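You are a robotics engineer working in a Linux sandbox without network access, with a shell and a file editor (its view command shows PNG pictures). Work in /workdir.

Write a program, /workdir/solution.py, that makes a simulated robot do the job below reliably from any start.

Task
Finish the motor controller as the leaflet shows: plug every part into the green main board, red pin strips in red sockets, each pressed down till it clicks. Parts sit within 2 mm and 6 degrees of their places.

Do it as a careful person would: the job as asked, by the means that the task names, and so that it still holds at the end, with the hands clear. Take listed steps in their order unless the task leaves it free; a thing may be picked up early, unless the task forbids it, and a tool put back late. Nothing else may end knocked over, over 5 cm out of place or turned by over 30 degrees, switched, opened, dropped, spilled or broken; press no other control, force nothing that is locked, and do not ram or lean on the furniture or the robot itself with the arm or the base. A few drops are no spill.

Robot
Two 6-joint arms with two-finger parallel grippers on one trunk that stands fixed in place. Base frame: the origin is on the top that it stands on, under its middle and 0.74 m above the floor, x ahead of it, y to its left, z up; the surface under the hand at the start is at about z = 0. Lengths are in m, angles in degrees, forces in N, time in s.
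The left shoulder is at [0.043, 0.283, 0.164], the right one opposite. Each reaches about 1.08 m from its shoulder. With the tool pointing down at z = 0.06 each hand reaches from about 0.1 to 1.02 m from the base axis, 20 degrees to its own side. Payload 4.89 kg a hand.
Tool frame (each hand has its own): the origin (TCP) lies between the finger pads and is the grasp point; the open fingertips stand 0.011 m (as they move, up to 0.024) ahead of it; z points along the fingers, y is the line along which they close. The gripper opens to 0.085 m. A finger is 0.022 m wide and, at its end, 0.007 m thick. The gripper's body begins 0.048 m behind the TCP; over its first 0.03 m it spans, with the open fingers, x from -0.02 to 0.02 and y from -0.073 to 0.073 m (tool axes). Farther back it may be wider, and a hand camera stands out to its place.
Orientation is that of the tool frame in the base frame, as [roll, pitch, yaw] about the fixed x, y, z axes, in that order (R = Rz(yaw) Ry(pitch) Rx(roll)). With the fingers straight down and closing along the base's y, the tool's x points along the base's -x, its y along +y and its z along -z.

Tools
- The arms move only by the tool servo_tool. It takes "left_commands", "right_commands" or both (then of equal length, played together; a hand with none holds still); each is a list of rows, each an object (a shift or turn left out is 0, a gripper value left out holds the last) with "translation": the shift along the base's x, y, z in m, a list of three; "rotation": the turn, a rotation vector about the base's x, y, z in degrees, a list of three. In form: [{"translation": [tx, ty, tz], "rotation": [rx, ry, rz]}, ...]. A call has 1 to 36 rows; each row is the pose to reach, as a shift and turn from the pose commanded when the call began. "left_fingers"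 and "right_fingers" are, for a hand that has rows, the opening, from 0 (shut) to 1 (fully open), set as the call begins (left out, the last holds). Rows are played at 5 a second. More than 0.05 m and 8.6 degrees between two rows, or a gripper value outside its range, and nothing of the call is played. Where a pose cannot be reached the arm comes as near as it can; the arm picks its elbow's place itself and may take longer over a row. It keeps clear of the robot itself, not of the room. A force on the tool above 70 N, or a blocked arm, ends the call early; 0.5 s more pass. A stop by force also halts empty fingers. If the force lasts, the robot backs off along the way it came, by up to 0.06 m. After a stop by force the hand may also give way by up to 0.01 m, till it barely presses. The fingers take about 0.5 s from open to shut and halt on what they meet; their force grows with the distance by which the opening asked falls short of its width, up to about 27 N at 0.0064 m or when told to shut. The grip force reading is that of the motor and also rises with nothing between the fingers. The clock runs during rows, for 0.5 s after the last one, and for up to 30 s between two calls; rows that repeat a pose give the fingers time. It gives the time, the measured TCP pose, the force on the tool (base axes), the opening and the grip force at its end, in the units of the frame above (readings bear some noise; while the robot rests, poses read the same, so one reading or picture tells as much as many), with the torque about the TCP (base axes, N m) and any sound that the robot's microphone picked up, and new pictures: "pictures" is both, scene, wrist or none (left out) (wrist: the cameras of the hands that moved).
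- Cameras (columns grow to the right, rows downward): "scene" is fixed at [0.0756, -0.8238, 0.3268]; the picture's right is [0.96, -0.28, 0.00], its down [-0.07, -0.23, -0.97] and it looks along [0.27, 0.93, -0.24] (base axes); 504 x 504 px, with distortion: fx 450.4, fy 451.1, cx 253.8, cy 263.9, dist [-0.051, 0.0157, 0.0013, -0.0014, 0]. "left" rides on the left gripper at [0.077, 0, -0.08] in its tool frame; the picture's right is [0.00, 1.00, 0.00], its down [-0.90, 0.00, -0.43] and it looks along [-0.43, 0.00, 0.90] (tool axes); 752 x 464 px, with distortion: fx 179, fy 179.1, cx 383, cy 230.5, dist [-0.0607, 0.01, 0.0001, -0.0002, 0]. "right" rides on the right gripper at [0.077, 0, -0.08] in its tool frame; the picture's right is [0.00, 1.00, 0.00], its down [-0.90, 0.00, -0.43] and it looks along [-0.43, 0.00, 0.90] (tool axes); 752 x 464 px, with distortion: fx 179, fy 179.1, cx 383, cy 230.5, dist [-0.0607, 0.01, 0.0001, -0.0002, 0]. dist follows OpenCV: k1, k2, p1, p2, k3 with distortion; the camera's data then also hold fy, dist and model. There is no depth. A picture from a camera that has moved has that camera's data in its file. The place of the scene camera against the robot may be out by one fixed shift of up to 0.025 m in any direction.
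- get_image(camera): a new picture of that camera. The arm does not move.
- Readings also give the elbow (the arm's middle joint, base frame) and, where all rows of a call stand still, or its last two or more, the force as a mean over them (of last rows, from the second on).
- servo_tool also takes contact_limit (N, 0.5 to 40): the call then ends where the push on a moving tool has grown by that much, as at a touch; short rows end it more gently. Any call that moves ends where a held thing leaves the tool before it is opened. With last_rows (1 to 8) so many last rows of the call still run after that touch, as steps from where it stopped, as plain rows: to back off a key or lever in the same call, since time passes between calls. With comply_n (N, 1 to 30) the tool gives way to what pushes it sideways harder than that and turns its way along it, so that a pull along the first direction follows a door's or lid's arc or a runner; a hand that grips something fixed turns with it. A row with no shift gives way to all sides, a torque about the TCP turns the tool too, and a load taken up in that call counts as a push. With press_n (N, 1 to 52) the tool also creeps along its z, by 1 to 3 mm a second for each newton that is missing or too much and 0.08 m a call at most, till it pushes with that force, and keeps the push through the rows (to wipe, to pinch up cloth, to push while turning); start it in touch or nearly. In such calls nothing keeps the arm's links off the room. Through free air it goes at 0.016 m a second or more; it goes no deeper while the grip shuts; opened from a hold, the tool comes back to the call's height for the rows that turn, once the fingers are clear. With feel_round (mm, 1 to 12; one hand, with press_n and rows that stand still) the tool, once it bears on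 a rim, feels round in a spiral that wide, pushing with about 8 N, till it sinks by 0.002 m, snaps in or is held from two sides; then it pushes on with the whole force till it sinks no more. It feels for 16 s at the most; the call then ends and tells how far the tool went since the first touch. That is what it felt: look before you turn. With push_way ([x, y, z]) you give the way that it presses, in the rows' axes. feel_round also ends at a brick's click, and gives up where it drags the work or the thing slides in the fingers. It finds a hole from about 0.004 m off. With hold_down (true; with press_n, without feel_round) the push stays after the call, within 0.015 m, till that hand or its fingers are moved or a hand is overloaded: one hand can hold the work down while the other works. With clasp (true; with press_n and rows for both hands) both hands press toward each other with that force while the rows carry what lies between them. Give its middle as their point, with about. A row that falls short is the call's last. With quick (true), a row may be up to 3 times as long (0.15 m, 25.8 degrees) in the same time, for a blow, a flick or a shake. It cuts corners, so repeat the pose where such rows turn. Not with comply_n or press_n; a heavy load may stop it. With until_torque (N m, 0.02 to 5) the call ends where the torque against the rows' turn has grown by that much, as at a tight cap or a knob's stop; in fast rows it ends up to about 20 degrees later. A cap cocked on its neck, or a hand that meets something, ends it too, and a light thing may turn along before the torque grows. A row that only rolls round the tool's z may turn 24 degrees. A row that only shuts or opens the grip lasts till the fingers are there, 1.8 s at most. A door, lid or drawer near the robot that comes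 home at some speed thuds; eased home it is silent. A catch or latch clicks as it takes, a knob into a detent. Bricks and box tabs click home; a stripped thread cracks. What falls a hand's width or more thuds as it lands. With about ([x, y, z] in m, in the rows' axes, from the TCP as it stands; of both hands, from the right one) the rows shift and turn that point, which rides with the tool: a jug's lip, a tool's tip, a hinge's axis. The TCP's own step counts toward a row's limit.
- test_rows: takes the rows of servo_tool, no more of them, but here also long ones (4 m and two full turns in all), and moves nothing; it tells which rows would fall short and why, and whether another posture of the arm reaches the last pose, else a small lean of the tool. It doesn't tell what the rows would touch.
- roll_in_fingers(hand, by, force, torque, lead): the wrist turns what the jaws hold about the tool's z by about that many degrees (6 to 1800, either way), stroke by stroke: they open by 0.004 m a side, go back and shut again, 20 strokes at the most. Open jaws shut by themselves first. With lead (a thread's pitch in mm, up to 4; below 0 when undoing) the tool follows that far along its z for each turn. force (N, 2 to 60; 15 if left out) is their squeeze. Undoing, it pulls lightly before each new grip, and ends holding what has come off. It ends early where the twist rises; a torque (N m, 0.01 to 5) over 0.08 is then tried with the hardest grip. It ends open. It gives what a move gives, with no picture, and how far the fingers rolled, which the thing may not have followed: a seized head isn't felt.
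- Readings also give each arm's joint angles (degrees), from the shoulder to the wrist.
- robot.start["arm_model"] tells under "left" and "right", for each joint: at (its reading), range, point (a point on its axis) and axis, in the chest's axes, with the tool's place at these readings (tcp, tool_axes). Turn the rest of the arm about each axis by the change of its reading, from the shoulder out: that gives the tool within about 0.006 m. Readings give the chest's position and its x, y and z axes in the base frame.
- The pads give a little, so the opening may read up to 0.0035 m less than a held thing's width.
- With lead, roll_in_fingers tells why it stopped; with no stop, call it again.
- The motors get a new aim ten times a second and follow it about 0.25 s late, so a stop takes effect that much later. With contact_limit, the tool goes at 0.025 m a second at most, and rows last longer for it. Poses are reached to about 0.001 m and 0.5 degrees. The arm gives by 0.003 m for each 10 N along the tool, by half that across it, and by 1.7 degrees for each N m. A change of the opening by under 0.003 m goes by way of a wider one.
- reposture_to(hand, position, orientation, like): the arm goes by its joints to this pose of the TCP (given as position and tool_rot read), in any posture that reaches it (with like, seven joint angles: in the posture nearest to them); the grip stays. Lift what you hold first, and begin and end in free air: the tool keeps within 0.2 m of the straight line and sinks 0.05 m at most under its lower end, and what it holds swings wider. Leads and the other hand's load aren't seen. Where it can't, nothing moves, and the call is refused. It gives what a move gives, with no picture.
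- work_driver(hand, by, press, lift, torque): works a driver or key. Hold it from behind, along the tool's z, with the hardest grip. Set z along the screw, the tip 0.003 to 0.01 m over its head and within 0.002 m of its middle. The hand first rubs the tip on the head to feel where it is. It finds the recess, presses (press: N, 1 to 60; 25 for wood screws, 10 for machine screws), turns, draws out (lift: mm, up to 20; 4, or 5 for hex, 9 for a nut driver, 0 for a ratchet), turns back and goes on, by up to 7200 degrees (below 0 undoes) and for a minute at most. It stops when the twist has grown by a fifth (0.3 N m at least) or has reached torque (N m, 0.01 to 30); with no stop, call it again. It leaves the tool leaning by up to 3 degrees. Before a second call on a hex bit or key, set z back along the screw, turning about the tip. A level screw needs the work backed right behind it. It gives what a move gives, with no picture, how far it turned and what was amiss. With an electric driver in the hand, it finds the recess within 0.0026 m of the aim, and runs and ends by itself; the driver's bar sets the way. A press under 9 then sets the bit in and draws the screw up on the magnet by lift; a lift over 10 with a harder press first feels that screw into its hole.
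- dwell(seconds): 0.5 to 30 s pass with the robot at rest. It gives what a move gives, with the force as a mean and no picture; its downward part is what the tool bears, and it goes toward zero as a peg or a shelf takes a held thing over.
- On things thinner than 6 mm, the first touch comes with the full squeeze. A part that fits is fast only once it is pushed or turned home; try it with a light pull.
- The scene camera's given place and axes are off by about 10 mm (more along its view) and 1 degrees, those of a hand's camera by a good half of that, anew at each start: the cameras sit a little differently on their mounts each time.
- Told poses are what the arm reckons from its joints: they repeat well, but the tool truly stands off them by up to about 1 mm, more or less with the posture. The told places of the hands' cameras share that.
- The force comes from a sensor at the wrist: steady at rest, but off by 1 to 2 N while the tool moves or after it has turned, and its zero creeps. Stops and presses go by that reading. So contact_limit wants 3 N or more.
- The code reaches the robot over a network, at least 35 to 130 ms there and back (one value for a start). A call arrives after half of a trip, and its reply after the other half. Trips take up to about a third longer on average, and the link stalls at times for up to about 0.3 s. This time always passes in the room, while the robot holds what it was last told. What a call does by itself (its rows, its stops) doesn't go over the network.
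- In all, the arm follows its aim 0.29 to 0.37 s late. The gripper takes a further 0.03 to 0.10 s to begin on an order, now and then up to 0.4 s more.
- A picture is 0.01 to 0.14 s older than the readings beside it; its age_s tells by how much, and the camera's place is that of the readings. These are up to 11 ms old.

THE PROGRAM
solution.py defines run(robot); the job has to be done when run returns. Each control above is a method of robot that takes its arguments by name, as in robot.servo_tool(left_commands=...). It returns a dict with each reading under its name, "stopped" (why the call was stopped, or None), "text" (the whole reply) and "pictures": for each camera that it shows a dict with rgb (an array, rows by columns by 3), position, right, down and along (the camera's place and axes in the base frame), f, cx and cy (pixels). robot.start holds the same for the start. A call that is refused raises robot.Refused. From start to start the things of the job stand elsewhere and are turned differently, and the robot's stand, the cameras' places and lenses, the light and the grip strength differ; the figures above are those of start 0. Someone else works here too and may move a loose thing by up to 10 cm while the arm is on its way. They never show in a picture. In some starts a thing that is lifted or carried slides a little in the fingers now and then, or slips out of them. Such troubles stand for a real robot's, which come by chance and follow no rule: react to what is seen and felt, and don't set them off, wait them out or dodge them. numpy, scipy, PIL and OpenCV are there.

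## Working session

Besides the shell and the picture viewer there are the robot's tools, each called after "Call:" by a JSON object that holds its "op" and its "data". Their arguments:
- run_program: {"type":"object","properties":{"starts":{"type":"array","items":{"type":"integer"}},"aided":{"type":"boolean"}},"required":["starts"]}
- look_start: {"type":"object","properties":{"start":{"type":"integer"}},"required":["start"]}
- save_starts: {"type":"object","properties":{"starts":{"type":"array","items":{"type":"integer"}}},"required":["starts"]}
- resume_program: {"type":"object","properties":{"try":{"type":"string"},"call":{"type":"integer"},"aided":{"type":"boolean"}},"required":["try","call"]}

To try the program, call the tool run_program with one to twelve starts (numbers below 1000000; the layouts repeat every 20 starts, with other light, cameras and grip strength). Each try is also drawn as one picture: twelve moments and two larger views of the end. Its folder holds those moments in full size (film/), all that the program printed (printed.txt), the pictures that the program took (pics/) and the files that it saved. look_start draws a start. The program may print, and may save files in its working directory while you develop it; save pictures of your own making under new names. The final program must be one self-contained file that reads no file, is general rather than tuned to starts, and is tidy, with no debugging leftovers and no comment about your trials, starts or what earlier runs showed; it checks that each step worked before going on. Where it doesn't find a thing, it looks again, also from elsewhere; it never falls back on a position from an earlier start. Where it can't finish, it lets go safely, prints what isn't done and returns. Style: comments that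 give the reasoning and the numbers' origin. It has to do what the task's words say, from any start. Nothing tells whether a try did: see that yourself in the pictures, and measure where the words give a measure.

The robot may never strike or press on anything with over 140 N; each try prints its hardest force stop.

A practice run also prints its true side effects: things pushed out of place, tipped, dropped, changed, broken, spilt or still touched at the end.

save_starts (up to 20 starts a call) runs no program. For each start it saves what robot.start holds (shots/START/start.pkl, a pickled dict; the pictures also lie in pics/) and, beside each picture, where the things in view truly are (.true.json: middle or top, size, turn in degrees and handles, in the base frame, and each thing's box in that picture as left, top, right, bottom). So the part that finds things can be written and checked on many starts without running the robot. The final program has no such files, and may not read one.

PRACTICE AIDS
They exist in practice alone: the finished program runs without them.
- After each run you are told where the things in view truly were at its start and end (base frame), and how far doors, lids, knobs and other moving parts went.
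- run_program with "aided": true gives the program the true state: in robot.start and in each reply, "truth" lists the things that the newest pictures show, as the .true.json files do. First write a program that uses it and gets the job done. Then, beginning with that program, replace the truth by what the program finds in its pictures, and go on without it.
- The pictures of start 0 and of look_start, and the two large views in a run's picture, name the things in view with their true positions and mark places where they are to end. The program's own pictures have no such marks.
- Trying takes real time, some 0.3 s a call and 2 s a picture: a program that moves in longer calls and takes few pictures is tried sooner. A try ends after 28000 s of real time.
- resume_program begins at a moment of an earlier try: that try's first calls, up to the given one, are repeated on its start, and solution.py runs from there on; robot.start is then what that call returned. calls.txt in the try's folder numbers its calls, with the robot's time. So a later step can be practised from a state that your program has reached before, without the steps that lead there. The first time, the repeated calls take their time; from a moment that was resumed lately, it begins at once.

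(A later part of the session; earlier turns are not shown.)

Call:
{"op": "run_program", "data": {"starts": [100,101,102,103,104,105,106]}}

```text
start 100: the program ran to its end; ended at 1074 s after 557 calls; force stops 0; side effects: none; picture: runs/033_start100/film.png
truly, at the start (base frame, m): green main board middle [0.213, -0.005, 0.021], turned 88.0 degrees; purple stepper driver middle [0.218, 0.193, 0.019], turned -19.0 degrees; purple stepper driver middle [0.23, 0.122, 0.019], turned 49.0 degrees; purple stepper driver middle [0.46, 0.251, 0.019], turned 95.0 degrees; purple stepper driver middle [0.429, -0.139, 0.019], turned -72.0 degrees; blue processor board middle [0.46, 0.015, 0.015], turned 55.0 degrees; black radio module middle [0.474, 0.11, 0.015], turned 95.0 degrees; black relay middle [0.396, 0.078, 0.016], turned -180.0 degrees; red blade fuse middle [0.334, -0.159, 0.01], turned -4.0 degrees; yellow blade fuse middle [0.314, -0.339, 0.01], turned 71.0 degrees; orange terminal block middle [0.207, -0.314, 0.019], turned -76.0 degrees; white buzzer middle [0.327, -0.235, 0.017], turned 93.0 degrees; motor controller leaflet middle [0.62, -0.02, 0.133], turned -90.0 degrees
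truly, at the end (base frame, m): green main board middle [0.213, -0.006, 0.021], turned 88.0 degrees; purple stepper driver middle [0.182, 0.055, 0.038], turned 88.0 degrees; purple stepper driver middle [0.18, -0.025, 0.038], turned 88.0 degrees; purple stepper driver middle [0.181, 0.015, 0.038], turned 88.0 degrees; purple stepper driver middle [0.179, -0.065, 0.038], turned 88.0 degrees; blue processor board middle [0.217, -0.055, 0.034], turned 88.0 degrees; black radio module middle [0.219, 0.008, 0.033], turned 88.0 degrees; black relay middle [0.221, 0.054, 0.043], turned 88.0 degrees; red blade fuse middle [0.254, -0.065, 0.036], turned 89.0 degrees; yellow blade fuse middle [0.255, -0.023, 0.036], turned 88.0 degrees; orange terminal block middle [0.257, 0.043, 0.038], turned 89.0 degrees; white buzzer middle [0.256, 0.01, 0.036], turned -90.0 degrees
stepper driver: it no longer lies where it was
processor board: the processor board slipped out of the fingers
relay: it doesn't stand right in its socket
All parts are plugged in.

start 101: the program ran to its end; ended at 955 s after 499 calls; force stops 0; side effects: none; picture: runs/033_start101/film.png
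truly, at the start (base frame, m): green main board middle [0.327, 0.124, 0.021], turned -89.0 degrees; purple stepper driver middle [0.207, 0.259, 0.019], turned 10.0 degrees; purple stepper driver middle [0.278, 0.264, 0.019], turned 55.0 degrees; purple stepper driver middle [0.445, -0.019, 0.019], turned 166.0 degrees; purple stepper driver middle [0.475, 0.391, 0.019], turned -8.0 degrees; blue processor board middle [0.342, 0.428, 0.015], turned 127.0 degrees; black radio module middle [0.504, 0.209, 0.01], turned -180.0 degrees; black relay middle [0.263, -0.121, 0.016], turned 179.0 degrees; red blade fuse middle [0.197, -0.056, 0.01], turned 32.0 degrees; yellow blade fuse middle [0.37, -0.094, 0.01], turned 138.0 degrees; orange terminal block middle [0.216, 0.166, 0.019], turned -139.0 degrees; white buzzer middle [0.181, 0.043, 0.017], turned -42.0 degrees; motor controller leaflet middle [0.609, 0.124, 0.133], turned -90.0 degrees
truly, at the end (base frame, m): green main board middle [0.327, 0.124, 0.021], turned -90.0 degrees; purple stepper driver middle [0.36, 0.184, 0.038], turned -90.0 degrees; purple stepper driver middle [0.36, 0.144, 0.038], turned -90.0 degrees; purple stepper driver middle [0.361, 0.064, 0.038], turned -90.0 degrees; purple stepper driver middle [0.361, 0.104, 0.038], turned -90.0 degrees; blue processor board middle [0.322, 0.173, 0.034], turned -90.0 degrees; black radio module middle [0.323, 0.11, 0.033], turned -90.0 degrees; black relay middle [0.323, 0.064, 0.043], turned -90.0 degrees; red blade fuse middle [0.285, 0.182, 0.036], turned -90.0 degrees; yellow blade fuse middle [0.285, 0.139, 0.036], turned -90.0 degrees; orange terminal block middle [0.286, 0.074, 0.038], turned -90.0 degrees; white buzzer middle [0.286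, 0.107, 0.036], turned 89.0 degrees
All parts are plugged in.

start 102: the program ran to its end; ended at 893 s after 460 calls; force stops 0; side effects: none; picture: runs/033_start102/film.png
truly, at the start (base frame, m): green main board middle [0.323, -0.002, 0.021], turned -88.0 degrees; purple stepper driver middle [0.287, 0.133, 0.019], turned -140.0 degrees; purple stepper driver middle [0.351, 0.279, 0.019], turned -77.0 degrees; purple stepper driver middle [0.178, -0.017, 0.019], turned -99.0 degrees; purple stepper driver middle [0.228, -0.095, 0.019], turned -93.0 degrees; blue processor board middle [0.39, 0.359, 0.011], turned -96.0 degrees; black radio module middle [0.287, 0.239, 0.015], turned 109.0 degrees; black relay middle [0.338, 0.132, 0.024], turned -18.0 degrees; red blade fuse middle [0.426, 0.109, 0.01], turned 21.0 degrees; yellow blade fuse middle [0.326, -0.208, 0.01], turned 71.0 degrees; orange terminal block middle [0.486, -0.125, 0.019], turned -163.0 degrees; white buzzer middle [0.418, -0.03, 0.017], turned -8.0 degrees; motor controller leaflet middle [0.614, -0.014, 0.133], turned -90.0 degrees; grey work mat middle [0.318, -0.002, 0.013], turned -88.0 degrees
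truly, at the end (base frame, m): green main board middle [0.322, -0.002, 0.021], turned -87.0 degrees; purple stepper driver middle [0.358, -0.061, 0.038], turned -88.0 degrees; purple stepper driver middle [0.356, -0.021, 0.038], turned -87.0 degrees; purple stepper driver middle [0.352, 0.059, 0.038], turned -88.0 degrees; purple stepper driver middle [0.354, 0.019, 0.038], turned -87.0 degrees; blue processor board middle [0.315, 0.046, 0.034], turned -88.0 degrees; black radio module middle [0.318, -0.016, 0.033], turned -87.0 degrees; black relay middle [0.32, -0.062, 0.043], turned -87.0 degrees; red blade fuse middle [0.277, 0.054, 0.036], turned -89.0 degrees; yellow blade fuse middle [0.279, 0.012, 0.036], turned -86.0 degrees; orange terminal block middle [0.282, -0.054, 0.038], turned -87.0 degrees; white buzzer middle [0.281, -0.021, 0.036], turned 92.0 degrees
yellow blade fuse: there was no room to grip it, so it was pushed aside
All parts are plugged in.

start 103: the program ran to its end; ended at 1259 s after 664 calls; force stops 0; side effects: none; picture: runs/033_start103/film.png
truly, at the start (base frame, m): green main board middle [0.331, 0.01, 0.021], turned -88.0 degrees; purple stepper driver middle [0.436, 0.18, 0.019], turned 85.0 degrees; purple stepper driver middle [0.334, 0.14, 0.019], turned 66.0 degrees; purple stepper driver middle [0.197, -0.035, 0.019], turned 49.0 degrees; purple stepper driver middle [0.369, 0.301, 0.019], turned -79.0 degrees; blue processor board middle [0.25, 0.234, 0.015], turned 93.0 degrees; black radio module middle [0.485, 0.232, 0.015], turned 118.0 degrees; black relay middle [0.213, 0.07, 0.024], turned 113.0 degrees; red blade fuse middle [0.222, -0.143, 0.01], turned 119.0 degrees; yellow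 blade fuse middle [0.185, -0.128, 0.01], turned -130.0 degrees; orange terminal block middle [0.353, -0.223, 0.019], turned -32.0 degrees; white buzzer middle [0.443, -0.137, 0.017], turned -137.0 degrees; motor controller leaflet middle [0.62, 0.03, 0.133], turned -90.0 degrees
truly, at the end (base frame, m): green main board middle [0.333, 0.009, 0.021], turned -88.0 degrees; purple stepper driver middle [0.367, -0.05, 0.038], turned -88.0 degrees; purple stepper driver middle [0.364, 0.07, 0.038], turned -88.0 degrees; purple stepper driver middle [0.365, 0.03, 0.038], turned -88.0 degrees; purple stepper driver middle [0.366, -0.01, 0.038], turned -88.0 degrees; blue processor board middle [0.326, 0.058, 0.034], turned -88.0 degrees; black radio module middle [0.328, -0.005, 0.033], turned -88.0 degrees; black relay middle [0.33, -0.051, 0.043], turned -88.0 degrees; red blade fuse middle [0.289, 0.066, 0.036], turned -88.0 degrees; yellow blade fuse middle [0.29, 0.024, 0.036], turned -89.0 degrees; orange terminal block middle [0.292, -0.042, 0.038], turned -88.0 degrees; white buzzer middle [0.291, -0.009, 0.036], turned 98.0 degrees
stepper driver: it no longer lies where it was
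stepper driver: it sits badly and is taken out again
radio module: it doesn't stand right in its socket
All parts are plugged in.

start 104: the program ran to its end; ended at 965 s after 492 calls; force stops 0; side effects: none; picture: runs/033_start104/film.png
truly, at the start (base frame, m): green main board middle [0.334, 0.072, 0.021], turned -91.0 degrees; purple stepper driver middle [0.467, 0.192, 0.019], turned -143.0 degrees; purple stepper driver middle [0.318, 0.276, 0.019], turned -47.0 degrees; purple stepper driver middle [0.437, 0.105, 0.019], turned 73.0 degrees; purple stepper driver middle [0.496, 0.075, 0.019], turned 70.0 degrees; blue processor board middle [0.406, 0.405, 0.015], turned 40.0 degrees; black radio module middle [0.214, 0.147, 0.015], turned -155.0 degrees; black relay middle [0.425, -0.235, 0.024], turned 15.0 degrees; red blade fuse middle [0.263, -0.068, 0.01], turned 148.0 degrees; yellow blade fuse middle [0.447, -0.154, 0.01], turned 12.0 degrees; orange terminal block middle [0.314, -0.244, 0.019], turned -54.0 degrees; white buzzer middle [0.203, 0.024, 0.017], turned 160.0 degrees; motor controller leaflet middle [0.62, 0.08, 0.133], turned -90.0 degrees
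truly, at the end (base frame, m): green main board middle [0.334, 0.072, 0.021], turned -91.0 degrees; purple stepper driver middle [0.366, 0.011, 0.038], turned -91.0 degrees; purple stepper driver middle [0.367, 0.051, 0.038], turned -91.0 degrees; purple stepper driver middle [0.368, 0.131, 0.038], turned -91.0 degrees; purple stepper driver middle [0.367, 0.091, 0.038], turned -91.0 degrees; blue processor board middle [0.33, 0.12, 0.034], turned -91.0 degrees; black radio module middle [0.329, 0.058, 0.033], turned -91.0 degrees; black relay middle [0.329, 0.011, 0.043], turned -91.0 degrees; red blade fuse middle [0.293, 0.13, 0.036], turned -91.0 degrees; yellow blade fuse middle [0.292, 0.088, 0.036], turned 89.0 degrees; orange terminal block middle [0.291, 0.022, 0.038], turned -91.0 degrees; white buzzer middle [0.292, 0.055, 0.036], turned 90.0 degrees
red blade fuse: the fingers didn't get it as planned
All parts are plugged in.

start 105: the program ran to its end; ended at 1225 s after 650 calls; force stops 0; side effects: none; picture: runs/033_start105/film.png
truly, at the start (base frame, m): green main board middle [0.372, 0.021, 0.021], turned -91.0 degrees; purple stepper driver middle [0.477, 0.267, 0.019], turned -168.0 degrees; purple stepper driver middle [0.502, 0.162, 0.019], turned -52.0 degrees; purple stepper driver middle [0.272, -0.042, 0.019], turned -154.0 degrees; purple stepper driver middle [0.468, 0.223, 0.019], turned -147.0 degrees; blue processor board middle [0.31, 0.281, 0.015], turned 11.0 degrees; black radio module middle [0.334, 0.22, 0.015], turned 142.0 degrees; black relay middle [0.552, 0.027, 0.012], turned -34.0 degrees; red blade fuse middle [0.327, -0.244, 0.01], turned -60.0 degrees; yellow blade fuse middle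 [0.43, -0.141, 0.029], turned -30.0 degrees; orange terminal block middle [0.494, -0.163, 0.019], turned 75.0 degrees; white buzzer middle [0.479, -0.227, 0.017], turned -85.0 degrees; motor controller leaflet middle [0.67, 0.041, 0.133], turned -90.0 degrees; grey work mat middle [0.367, 0.021, 0.013], turned -91.0 degrees
truly, at the end (base frame, m): green main board middle [0.373, 0.021, 0.021], turned -91.0 degrees; purple stepper driver middle [0.406, 0.08, 0.038], turned -91.0 degrees; purple stepper driver middle [0.406, 0.0, 0.038], turned -91.0 degrees; purple stepper driver middle [0.405, -0.04, 0.038], turned -91.0 degrees; purple stepper driver middle [0.406, 0.04, 0.038], turned -90.0 degrees; blue processor board middle [0.368, 0.069, 0.034], turned -91.0 degrees; black radio module middle [0.368, 0.007, 0.033], turned -91.0 degrees; black relay middle [0.367, -0.039, 0.043], turned -91.0 degrees; red blade fuse middle [0.331, 0.079, 0.036], turned -91.0 degrees; yellow blade fuse middle [0.331, 0.037, 0.036], turned -91.0 degrees; orange terminal block middle [0.33, -0.029, 0.038], turned -91.0 degrees; white buzzer middle [0.331, 0.004, 0.036], turned -90.0 degrees
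stepper driver: it no longer lies where it was
stepper driver: the stepper driver slipped out of the fingers
relay: it doesn't stand right in its socket
relay: it is stuck, and there is no room to hold down what it sticks in
relay: something is in the way over its socket
All parts are plugged in.

start 106: the program ran to its end; ended at 852 s after 455 calls; force stops 0; side effects: none; picture: runs/033_start106/film.png
truly, at the start (base frame, m): green main board middle [0.337, -0.03, 0.021], turned -89.0 degrees; purple stepper driver middle [0.424, 0.306, 0.019], turned 79.0 degrees; purple stepper driver middle [0.449, 0.051, 0.019], turned 23.0 degrees; purple stepper driver middle [0.453, -0.117, 0.019], turned 66.0 degrees; purple stepper driver middle [0.361, 0.346, 0.01], turned 26.0 degrees; blue processor board middle [0.275, 0.207, 0.015], turned -16.0 degrees; black radio module middle [0.366, 0.166, 0.015], turned 17.0 degrees; black relay middle [0.174, -0.253, 0.024], turned 52.0 degrees; red blade fuse middle [0.215, -0.041, 0.01], turned -117.0 degrees; yellow blade fuse middle [0.223, -0.2, 0.01], turned -29.0 degrees; orange terminal block middle [0.251, -0.321, 0.019], turned 73.0 degrees; white buzzer middle [0.318, -0.329, 0.017], turned 96.0 degrees; motor controller leaflet middle [0.62, -0.02, 0.133], turned -90.0 degrees; grey work mat middle [0.332, -0.03, 0.013], turned -89.0 degrees
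truly, at the end (base frame, m): green main board middle [0.336, -0.031, 0.021], turned -89.0 degrees; purple stepper driver middle [0.37, -0.09, 0.038], turned -89.0 degrees; purple stepper driver middle [0.368, 0.03, 0.038], turned -89.0 degrees; purple stepper driver middle [0.369, -0.01, 0.038], turned -89.0 degrees; purple stepper driver middle [0.369, -0.05, 0.038], turned -89.0 degrees; blue processor board middle [0.33, 0.018, 0.034], turned -89.0 degrees; black radio module middle [0.331, -0.045, 0.033], turned -89.0 degrees; black relay middle [0.332, -0.091, 0.043], turned -88.0 degrees; red blade fuse middle [0.293, 0.027, 0.036], turned -89.0 degrees; yellow blade fuse middle [0.294, -0.016, 0.036], turned 91.0 degrees; orange terminal block middle [0.295, -0.082, 0.038], turned -89.0 degrees; white buzzer middle [0.294, -0.049, 0.036], turned -89.0 degrees
All parts are plugged in.
```

```bash
cd /workdir; ls; wc -l solution.py; ls src; ls -d runs/* 2>/dev/null | tail -5
```

```text
dev
o.png
pics
runs
shots
solution.py
src
start0
2192 solution.py
00_head.py
10_shapes.py
15_kinds.py
20_vision.py
30_scene.py
35_parts.py
40_arms.py
45_grasps.py
50_bench.py
55_planner.py
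60_job.py
runs/033_start102
runs/033_start103
runs/033_start104
runs/033_start105
runs/033_start106
```

```bash
cd /workdir; ls runs/033_start103; cat runs/033_start103/printed.txt | head -80; ls runs/033_start103/pics | wc -l
```

```text
calls.txt
film
film.png
pics
printed.txt
solution.py
stepper driver: it no longer lies where it was
stepper driver: it sits badly and is taken out again
radio module: it doesn't stand right in its socket
All parts are plugged in.
348
```

```bash
cd /workdir; cat src/60_job.py
```

```text
# ------------------------------------------------------------------ the job

PUSH = 30                # N, enough for the stiffest socket
NUDGE = 13               # N, enough for most, and too little to shift a part in the fingers
AIMS = ((0, 0), (0, 0), (0, 1.6), (0, -1.6), (1.6, 0), (-1.6, 0))      # feeling round finds holes from 1.5 mm off
OVERHEAD = 40            # height over its socket at which a part clears any other that may lie there
ATTEMPTS = 12            # at one socket before going on to the next
ROUNDS = 3               # over all sockets that aren't done
SETBACKS = (Trouble, ValueError, cv2.error)      # the last two come of fits to pictures that show nothing of use


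class Job:
    def __init__(self, robot):
        self.rig = Rig(robot)
        self.bench = Bench(self.rig)
        self.board = self.bench.board
        self.upset = False       # whether something went wrong since the table was last looked over

    # ---- taking hold

    def close_on(self, choice, kind, part):
        """Goes the last bit to a grip, shuts the fingers and makes sure by their opening that they have the part."""
        arm, goal = choice.arm, part @ choice.tool
        touched = self.rig.go(arm, goal @ shift(z=2 - HOVER), goal, contact_limit=TOUCH + 1)
        if apart(goal, arm.pose)[0] > 2.5:
            raise Trouble("the fingers met something on their way to it")
        ground = ground_height(self.bench.things(), part[:3, 3])
        if not touched and hand_shape(choice.grasp.width).foot(goal) < ground + 0.8:
            self.rig.creep(arm, shift(z=-2) @ goal)      # tips that aren't right down ride over a flat part
        self.rig.grip(arm, 0)
        if abs(arm.opening - choice.grasp.width) > 2.2:
            raise Trouble("the fingers didn't get it as planned")
        # The pads centre and square the part; along them it stays where it was.
        x, _, z = (inv(arm.pose) @ goal)[:3, 3]
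        arm.load = Load(kind, shift(x, 0, z) @ inv(choice.tool), arm.opening)

    def confirm(self, arm, lump):
        """The part's pose as the hand that is about to take it sees it."""
        if arm.blind:
            return lump.pose
        view, kind = self.rig.look(arm), lump.kind
        seen, likeness = locate(view, kind, lump.pose, self.bench.things(lump), pose(), (3, 3, 2, 0.3, 0.3, 4))
        moved = drift(view, kind, lump.pose, seen, UP)
        if likeness < lump.likeness - 0.7 or np.linalg.norm(moved) > 5:
            raise Trouble("it no longer lies where it was")
        return placed(seen, lump.place + moved) @ shift(*-kind.shape.middle)

    def shove(self, arm, start, end):
        self.bench.travel(arm, shift(z=HOVER) @ start, 0)
        if not self.rig.go(arm, start, contact_limit=TOUCH):
            self.rig.creep(arm, end)

    def pick(self, planner, lump):
        """Lifts a loose part; returns the arm that has it."""
        choice = planner.for_lump(lump)
        if not choice:
            self.shove(*planner.shove(lump))
            raise Trouble("there was no room to grip it, so it was pushed aside")
        arm, self.rig.last_held = choice.arm, lump.place
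        planner.tried[arm, choice.grasp] += 1
        self.bench.travel(arm, lump.pose @ choice.tool @ shift(z=-HOVER), choice.grasp.width + 2 * PLAY)
        self.close_on(choice, lump.kind, self.confirm(arm, lump))
        self.lift(arm)
        self.bench.forget(lump)
        self.rig.go(arm, shift(z=10) @ arm.aim, self.bench.overhead(arm, arm.aim))
        return arm

    def lift(self, arm):
        """Raises the held part a little, and feels whether anything hangs on it."""
        unloaded = min(arm.force[2], 0)              # more than 0 is a push on the ground
        self.rig.go(arm, shift(z=3) @ arm.aim)
        if unloaded - arm.force[2] > TOUCH + 1:      # no part weighs more than 0.2 N
            self.pull_out(arm, unloaded)

    def pull_out(self, arm, unloaded):
        """Draws out a part that sticks, while the other hand keeps the mat or the board from coming along."""
        rig, other = self.rig, self.rig.other(arm)
        load, arm.load = arm.load, None              # should this fail, the part is let go where it is
        foothold = self.bench.foothold(arm)
        self.bench.travel(other, foothold, 0, alone=False)
        rig.creep(other, shift(z=-16) @ foothold)
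        rig.play({other: [other.aim] * 3}, None, dict(press_n=20, push_way=[0, 0, -1], hold_down=True))
        for _ in range(8):
            rig.go(arm, shift(z=1.5) @ arm.aim)
        stuck = unloaded - arm.force[2] > TOUCH + 1
        if stuck:
            rig.go(arm, shift(z=-12) @ arm.aim)
        else:
            arm.load = load
        rig.go(other, shift(z=HOVER) @ other.pose)
        self.bench.park(other)
        if stuck:
            raise Trouble("it is stuck")

    def hand_over(self, planner, give):
        giver, take, load = give.arm, give.taker, give.arm.load
        part = planner.meeting({giver: give.tool, take.arm: take.tool})
        planner.tried[take.arm, take.grasp] += 1
        self.bench.travel(giver, part @ give.tool)
        self.bench.travel(take.arm, part @ take.tool @ shift(z=-100), take.grasp.width + 2 * PLAY, alone=False)
        self.rig.go(take.arm, part @ take.tool @ shift(z=-HOVER))
        view = self.rig.look(take.arm)
        part = giver.pose @ load.pose
        seen, likeness = locate(view, load.kind, part, self.bench.things(), giver.pose, (2, 2, 2, 0.5, 3, 0.5), SHADE)
        if likeness > 0.2 and not take.arm.blind:
            part = shift(*drift(view, load.kind, part, seen, (part - view.pose)[:3, 3])) @ part
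        self.close_on(take, load.kind, part)
        take.arm.load.inspected = load.inspected
        self.let_go(giver, 100)
        self.bench.park(giver)
        return take.arm

    def let_go(self, arm, back):
        arm.load = None
        self.rig.grip(arm, arm.opening + 2 * LET_GO)
        self.rig.go(arm, arm.aim @ shift(z=-8), arm.aim @ shift(z=-20), arm.aim @ shift(z=-back))

    def inspect(self, arm):
        """Shows the part to the other hand's camera, side on from 48 mm, to read its yaw off pins or wire holes."""
        looker, load = self.rig.other(arm), arm.load
        closing = heading(inv(load.pose) @ turn(z=90))
        lens = (CAMERA @ looker.camera.mount)[:3, 3]
        for place in self.bench.clear_places()[:100]:
            middle = shift(*place[:2], 175)
            eye = middle @ turn(x=45 * arm.sign) @ turn(z=-90 * arm.sign) @ DOWN
            way = [eye @ shift(-130, 0, -40), eye @ shift(2, 0, -48) @ shift(*-lens)]     # fingers under the part
            # The gap between the fingers faces the camera, give or take 36 degrees.
            facing = middle @ turn(x=-45 * arm.sign) @ turn(z=-closing)
            sweeps = [[facing @ turn(z=half + yaw) @ inv(load.pose) for yaw in row(5, 18)] for half in (0, 180)]
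            tools = min(sweeps, key=lambda sweep: sum(tilt(T) + 99 * (not self.bench.allows(arm, T)) for T in sweep))
            if all(self.bench.allows(looker, T) for T in way) and all(self.bench.allows(arm, T) for T in tools):
                break
        else:
            raise Trouble("there is no place to look at it")
        self.bench.travel(arm, tools[0])
        self.bench.travel(looker, way[0], 0, alone=False)
        self.rig.go(looker, way[1])
        for _ in range(3):       # it may turn in the fingers meanwhile
            shows = []           # each view with the part's supposed pose
            for tool in tools:
                self.rig.go(arm, tool)
                shows.append((self.rig.look(looker), arm.pose @ load.pose))
            self.rig.go(arm, arm.aim @ load.pose @ shift(z=2 * PIN) @ inv(load.pose))
            fix, steady = read_pins(shows, self.rig.look(looker)) if load.kind.reversible else (read_holes(shows), True)
            if steady:
                break
            tools.reverse()
        self.rig.go(looker, way[0])
        load.inspected = fix is not None
        # A buzzer that shows no pins below has them on its other end.
        load.pose = load.pose @ fix if load.inspected else twins(load.kind, load.pose)[-1]

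    # ---- plugging in

    def plug(self, arm, site):
        """Sets the pins in the socket, presses and lets go."""
        load, rig, aim = arm.load, self.rig, AIMS[0]

        def above(height):
            return self.board.seat(site) @ shift(*aim, height) @ inv(load.pose)

        def to_go():
            return (arm.pose - above(0))[2, 3]

        def hover(height):
            if span(above(0)[:3, 3], arm.aim[:3, 3]) > 5:
                self.bench.travel(arm, above(OVERHEAD))
            if rig.go(arm, above(height), contact_limit=TOUCH + 1):
                raise Trouble("something is in the way over its socket")

        def sight(height):
            if arm.blind:
                return self.bench.look_at_board()
            hover(height)
            if not self.bench.follow_board([rig.look(arm).masked((load.kind.shape, arm.pose @ load.pose))]):
                self.bench.look_at_board(arm)        # a leaning hand may hide most of the board

        rig.clicked = False
        sight(OVERHEAD)
        hemmed_in = Boxes(self.bench.things()).clearance(hand_shape(load.width), above(-1))[0] < 0
        must_click = load.kind.tippy and not hemmed_in
        for number, aim in enumerate(AIMS):
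            sight(PIN + 8)
            hover(PIN + 4)
            if abs(arm.opening - load.width) > 2.2:
                raise Trouble("it has shifted in the fingers")
            rig.creep(arm, above(-1))
            touch, reach = to_go(), 4 if number else 2.5
            if not rig.clicked:      # after an early touch the pins stand on the socket, beside their holes
                rig.press(arm, NUDGE, **(dict(feel_round=reach) if touch > 3.5 else {}))
            # Pins that slid off the socket's outer edge end up too far aside or too deep.
            beside = span(arm.pose[:3, 3], above(0)[:3, 3]) > reach + 0.7 or to_go() < -2.5
            sunk = to_go() < max(3.5, touch - 2.5) and not beside
            if rig.clicked or sunk and not must_click:
                return self.let_go(arm, 45)
            self.lift(arm)
            rig.go(arm, shift(z=max(0, PIN + 4 - to_go())) @ arm.aim)
        raise Trouble("its pins didn't find the socket")

    def seen_in(self, site, view):
        """The part fitted to a view of its socket, either way round: its likeness, and how far it is off and turned."""
        kind, seat, fits = site.kind, self.board.seat(site), []
        around = [*self.bench.things()[:2], (self.board.shape(without=site), self.board.pose)]
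        for yaw, doubt in ((0, 0), (180, 0.03))[:2 - kind.reversible]:      # the relay's print alone makes up 0.1
            guess = seat @ turn(z=yaw)
            seen, likeness = locate(view, kind, guess, around, guess, (2, 2, 2, 1, 1, 4))
            off = np.linalg.norm(drift(view, kind, guess, seen, UP))
            fits.append((likeness - doubt, off, abs(heading(inv(seat) @ seen))))
        return max(fits)

    def stands_in(self, site, view, slack):
        likeness, off, turned = self.seen_in(site, view)
        return off < slack and turned < 90 and likeness > -0.8       # over an empty socket it is below -0.9

    def check_seat(self, site, slack):
        """A socket centres its part; one whose pins went down beside it may click too, but stands farther off.

        Glare can fake that, so in doubt it looks from other places, and the clearest view decides.
        """
        verdicts = []
        for aside in (0, 80, -80):
            likeness, off, turned = self.seen_in(site, self.bench.look_at_board(aside=aside))
            verdicts.append((likeness, off < slack and turned < 5))
            if max(verdicts)[1]:
                return
        self.rig.clicked = False
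        raise Trouble("it sits badly and is taken out again")

    def push_home(self, site):
        """Presses the part in a socket down with shut fingers, which also levels it, and feels its height."""
        shape, rig = site.kind.shape, self.rig
        top = shape.high[(np.abs(shape.low + shape.high)[:, :2] < 10).all(1), 2].max()
        seat = self.board.seat(site)
        tools = [(arm, tool_down(*seat[:2, 3], SOCKET_TOP + top + tip_depth(0), heading(seat) + yaw))
                 for arm in rig.arms for yaw in range(0, 360, 90)]
        arm, tool = min(tools, key=lambda pair: (not self.bench.allows(*pair), sum(apart(pair[0].aim, pair[1]))))
        self.bench.travel(arm, shift(z=HOVER) @ tool, 0)
        rig.go(arm, shift(z=PIN + 2) @ tool, contact_limit=TOUCH + 1)
        rig.creep(arm, shift(z=-4.5) @ tool)
        if not -3 < (arm.pose - tool)[2, 3] < PIN + 2:
            rig.clicked = False
            raise Trouble("it isn't in its socket")
        rig.press(arm, PUSH)
        if not rig.clicked or (arm.pose - tool)[2, 3] > 2:
            raise Trouble("it doesn't click down into its socket")
        rig.go(arm, shift(z=HOVER) @ tool)

    def set_down(self, arm):
        """Lays the held part on a clear place of the mat."""
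        shape = arm.load.kind.shape
        for place in self.bench.clear_places():
            T = shift(*place - apply(arm.aim @ arm.load.pose, shape.middle)) @ arm.aim
            T = shift(z=MAT_TOP + 0.5 - min(shape.foot(T @ arm.load.pose), hand_shape(arm.opening, LET_GO).foot(T))) @ T
            if self.bench.allows(arm, T):
                self.bench.travel(arm, shift(z=15) @ T)
                self.rig.go(arm, T, contact_limit=TOUCH)
                return self.let_go(arm, HOVER)
        raise Trouble("there is no place to lay it down")

    def clear(self, arm):
        if arm.load:
            self.set_down(arm)
        elif apart(arm.aim, arm.rest)[0] > 5:
            self.let_go(arm, HOVER)
        self.bench.park(arm)

    def give_way(self, arm):
        """Feels its way up, and then toward the middle of the arm's own side, where there is most room."""
        toward = np.add(HANDY, (0, 220 * arm.sign, 0))[:2] - arm.aim[:2, 3]
        for step in ((0, 0, 40), (*toward * 60 / max(np.linalg.norm(toward), 60), 20)):
            with suppress(Trouble):
                self.rig.go(arm, shift(*step) @ arm.aim, contact_limit=TOUCH + 1)

    def recover(self):
        """Ends with both hands empty and out of the way."""
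        arms = sorted(self.rig.arms, key=lambda arm: (arm.load is not None, -arm.aim[2, 3]))
        for arm in arms:
            try:
                self.clear(arm)
            except Trouble:      # the other arm or its own shoulder may hem it in; it has its turn again below
                self.give_way(arm)
        for arm in arms:
            self.clear(arm)

    def bring(self, planner, lump):
        """Takes a loose part to the socket, through as many hands and looks as it needs."""
        arm = self.pick(planner, lump)
        for _ in range(6):
            choice = planner.for_load(arm)
            if choice.taker:
                arm = self.hand_over(planner, choice)
            elif lump.kind.hides_yaw and not arm.load.inspected:
                self.inspect(arm)
            else:
                return self.plug(arm, planner.site)
        raise Trouble("no grip on it suits the socket")

    def clear_socket(self, site):
        """Looks for parts that lie on a socket: returns one of its own kind, and lays others aside."""
        seat = self.board.seat(site)
        self.bench.examine(seat[:3, 3], site.kind)
        for lump in sorted(self.bench.lumps, key=lambda lump: span(lump.place, seat[:3, 3])):
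            if Boxes([(lump.kind.shape, lump.pose)]).clearance(site.kind.shape, seat)[0] < 0:
                if lump.kind is site.kind:
                    return lump
                home = next(other for other in self.board.sites if other.kind is lump.kind)
                self.set_down(self.pick(Planner(self.bench, home), lump))
        return None

    def fill(self, site):
        """Works on one socket till its part is felt to be home; after each setback it takes stock anew."""
        planner, rig, pushed = Planner(self.bench, site), self.rig, False
        rig.clicked, rig.last_held = site.filled, None
        for attempt in range(ATTEMPTS):
            try:
                if self.upset:
                    self.recover()
                    self.bench.survey()
                    self.upset = False
                if not rig.clicked:
                    lump = self.clear_socket(site) if attempt else None
                    lump = lump or self.bench.find(site.kind, rig.last_held)
                    if pushed or not lump.enters(self.board.seat(site)):
                        self.bring(planner, lump)
                        if not rig.clicked and not self.stands_in(site, self.bench.look_at_board(), 3.5):
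                            raise Trouble("it doesn't stand right in its socket")
                    self.bench.forget(lump)
                pushed = site.filled = True
                self.push_home(site)
                self.check_seat(site, site.kind.slack + 0.6 * attempt / ATTEMPTS)
                site.done = True
                return
            except SETBACKS as trouble:
                print(f"{site.kind.name}: {trouble}")
                site.filled, self.upset = rig.clicked, True

    def get_ready(self):
        for attempt in range(4):
            try:
                self.bench.learn(attempt)
                return True
            except SETBACKS as trouble:
                print(f"first look: {trouble}")
        return False

    def check_board(self):
        """Looks whether every part is still in its socket; those in doubt, or all after a pop, are pressed again."""
        try:
            self.recover()
            view = self.bench.look_at_board()
            for site in self.board.sites:
                site.done = site.done and not self.rig.popped and self.stands_in(site, view, 2)
            self.rig.popped = False
        except SETBACKS as trouble:
            print(f"last look: {trouble}")
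            self.upset = True

    def run(self):
        sites = self.board.sites
        for number in range(ROUNDS if self.get_ready() else 0):
            if number:
                self.check_board()
            if all(site.done for site in sites):
                break
            for site in sites:
                if not site.done:
                    self.fill(site)
        for _ in range(3):
            try:
                self.recover()
                break
            except SETBACKS as trouble:
                print(f"clearing the hands: {trouble}")
        missing = [site.kind.name for site in sites if not site.done]
        print("Not plugged in: " + ", ".join(missing) if missing else "All parts are plugged in.")


def run(robot):
    Job(robot).run()
```

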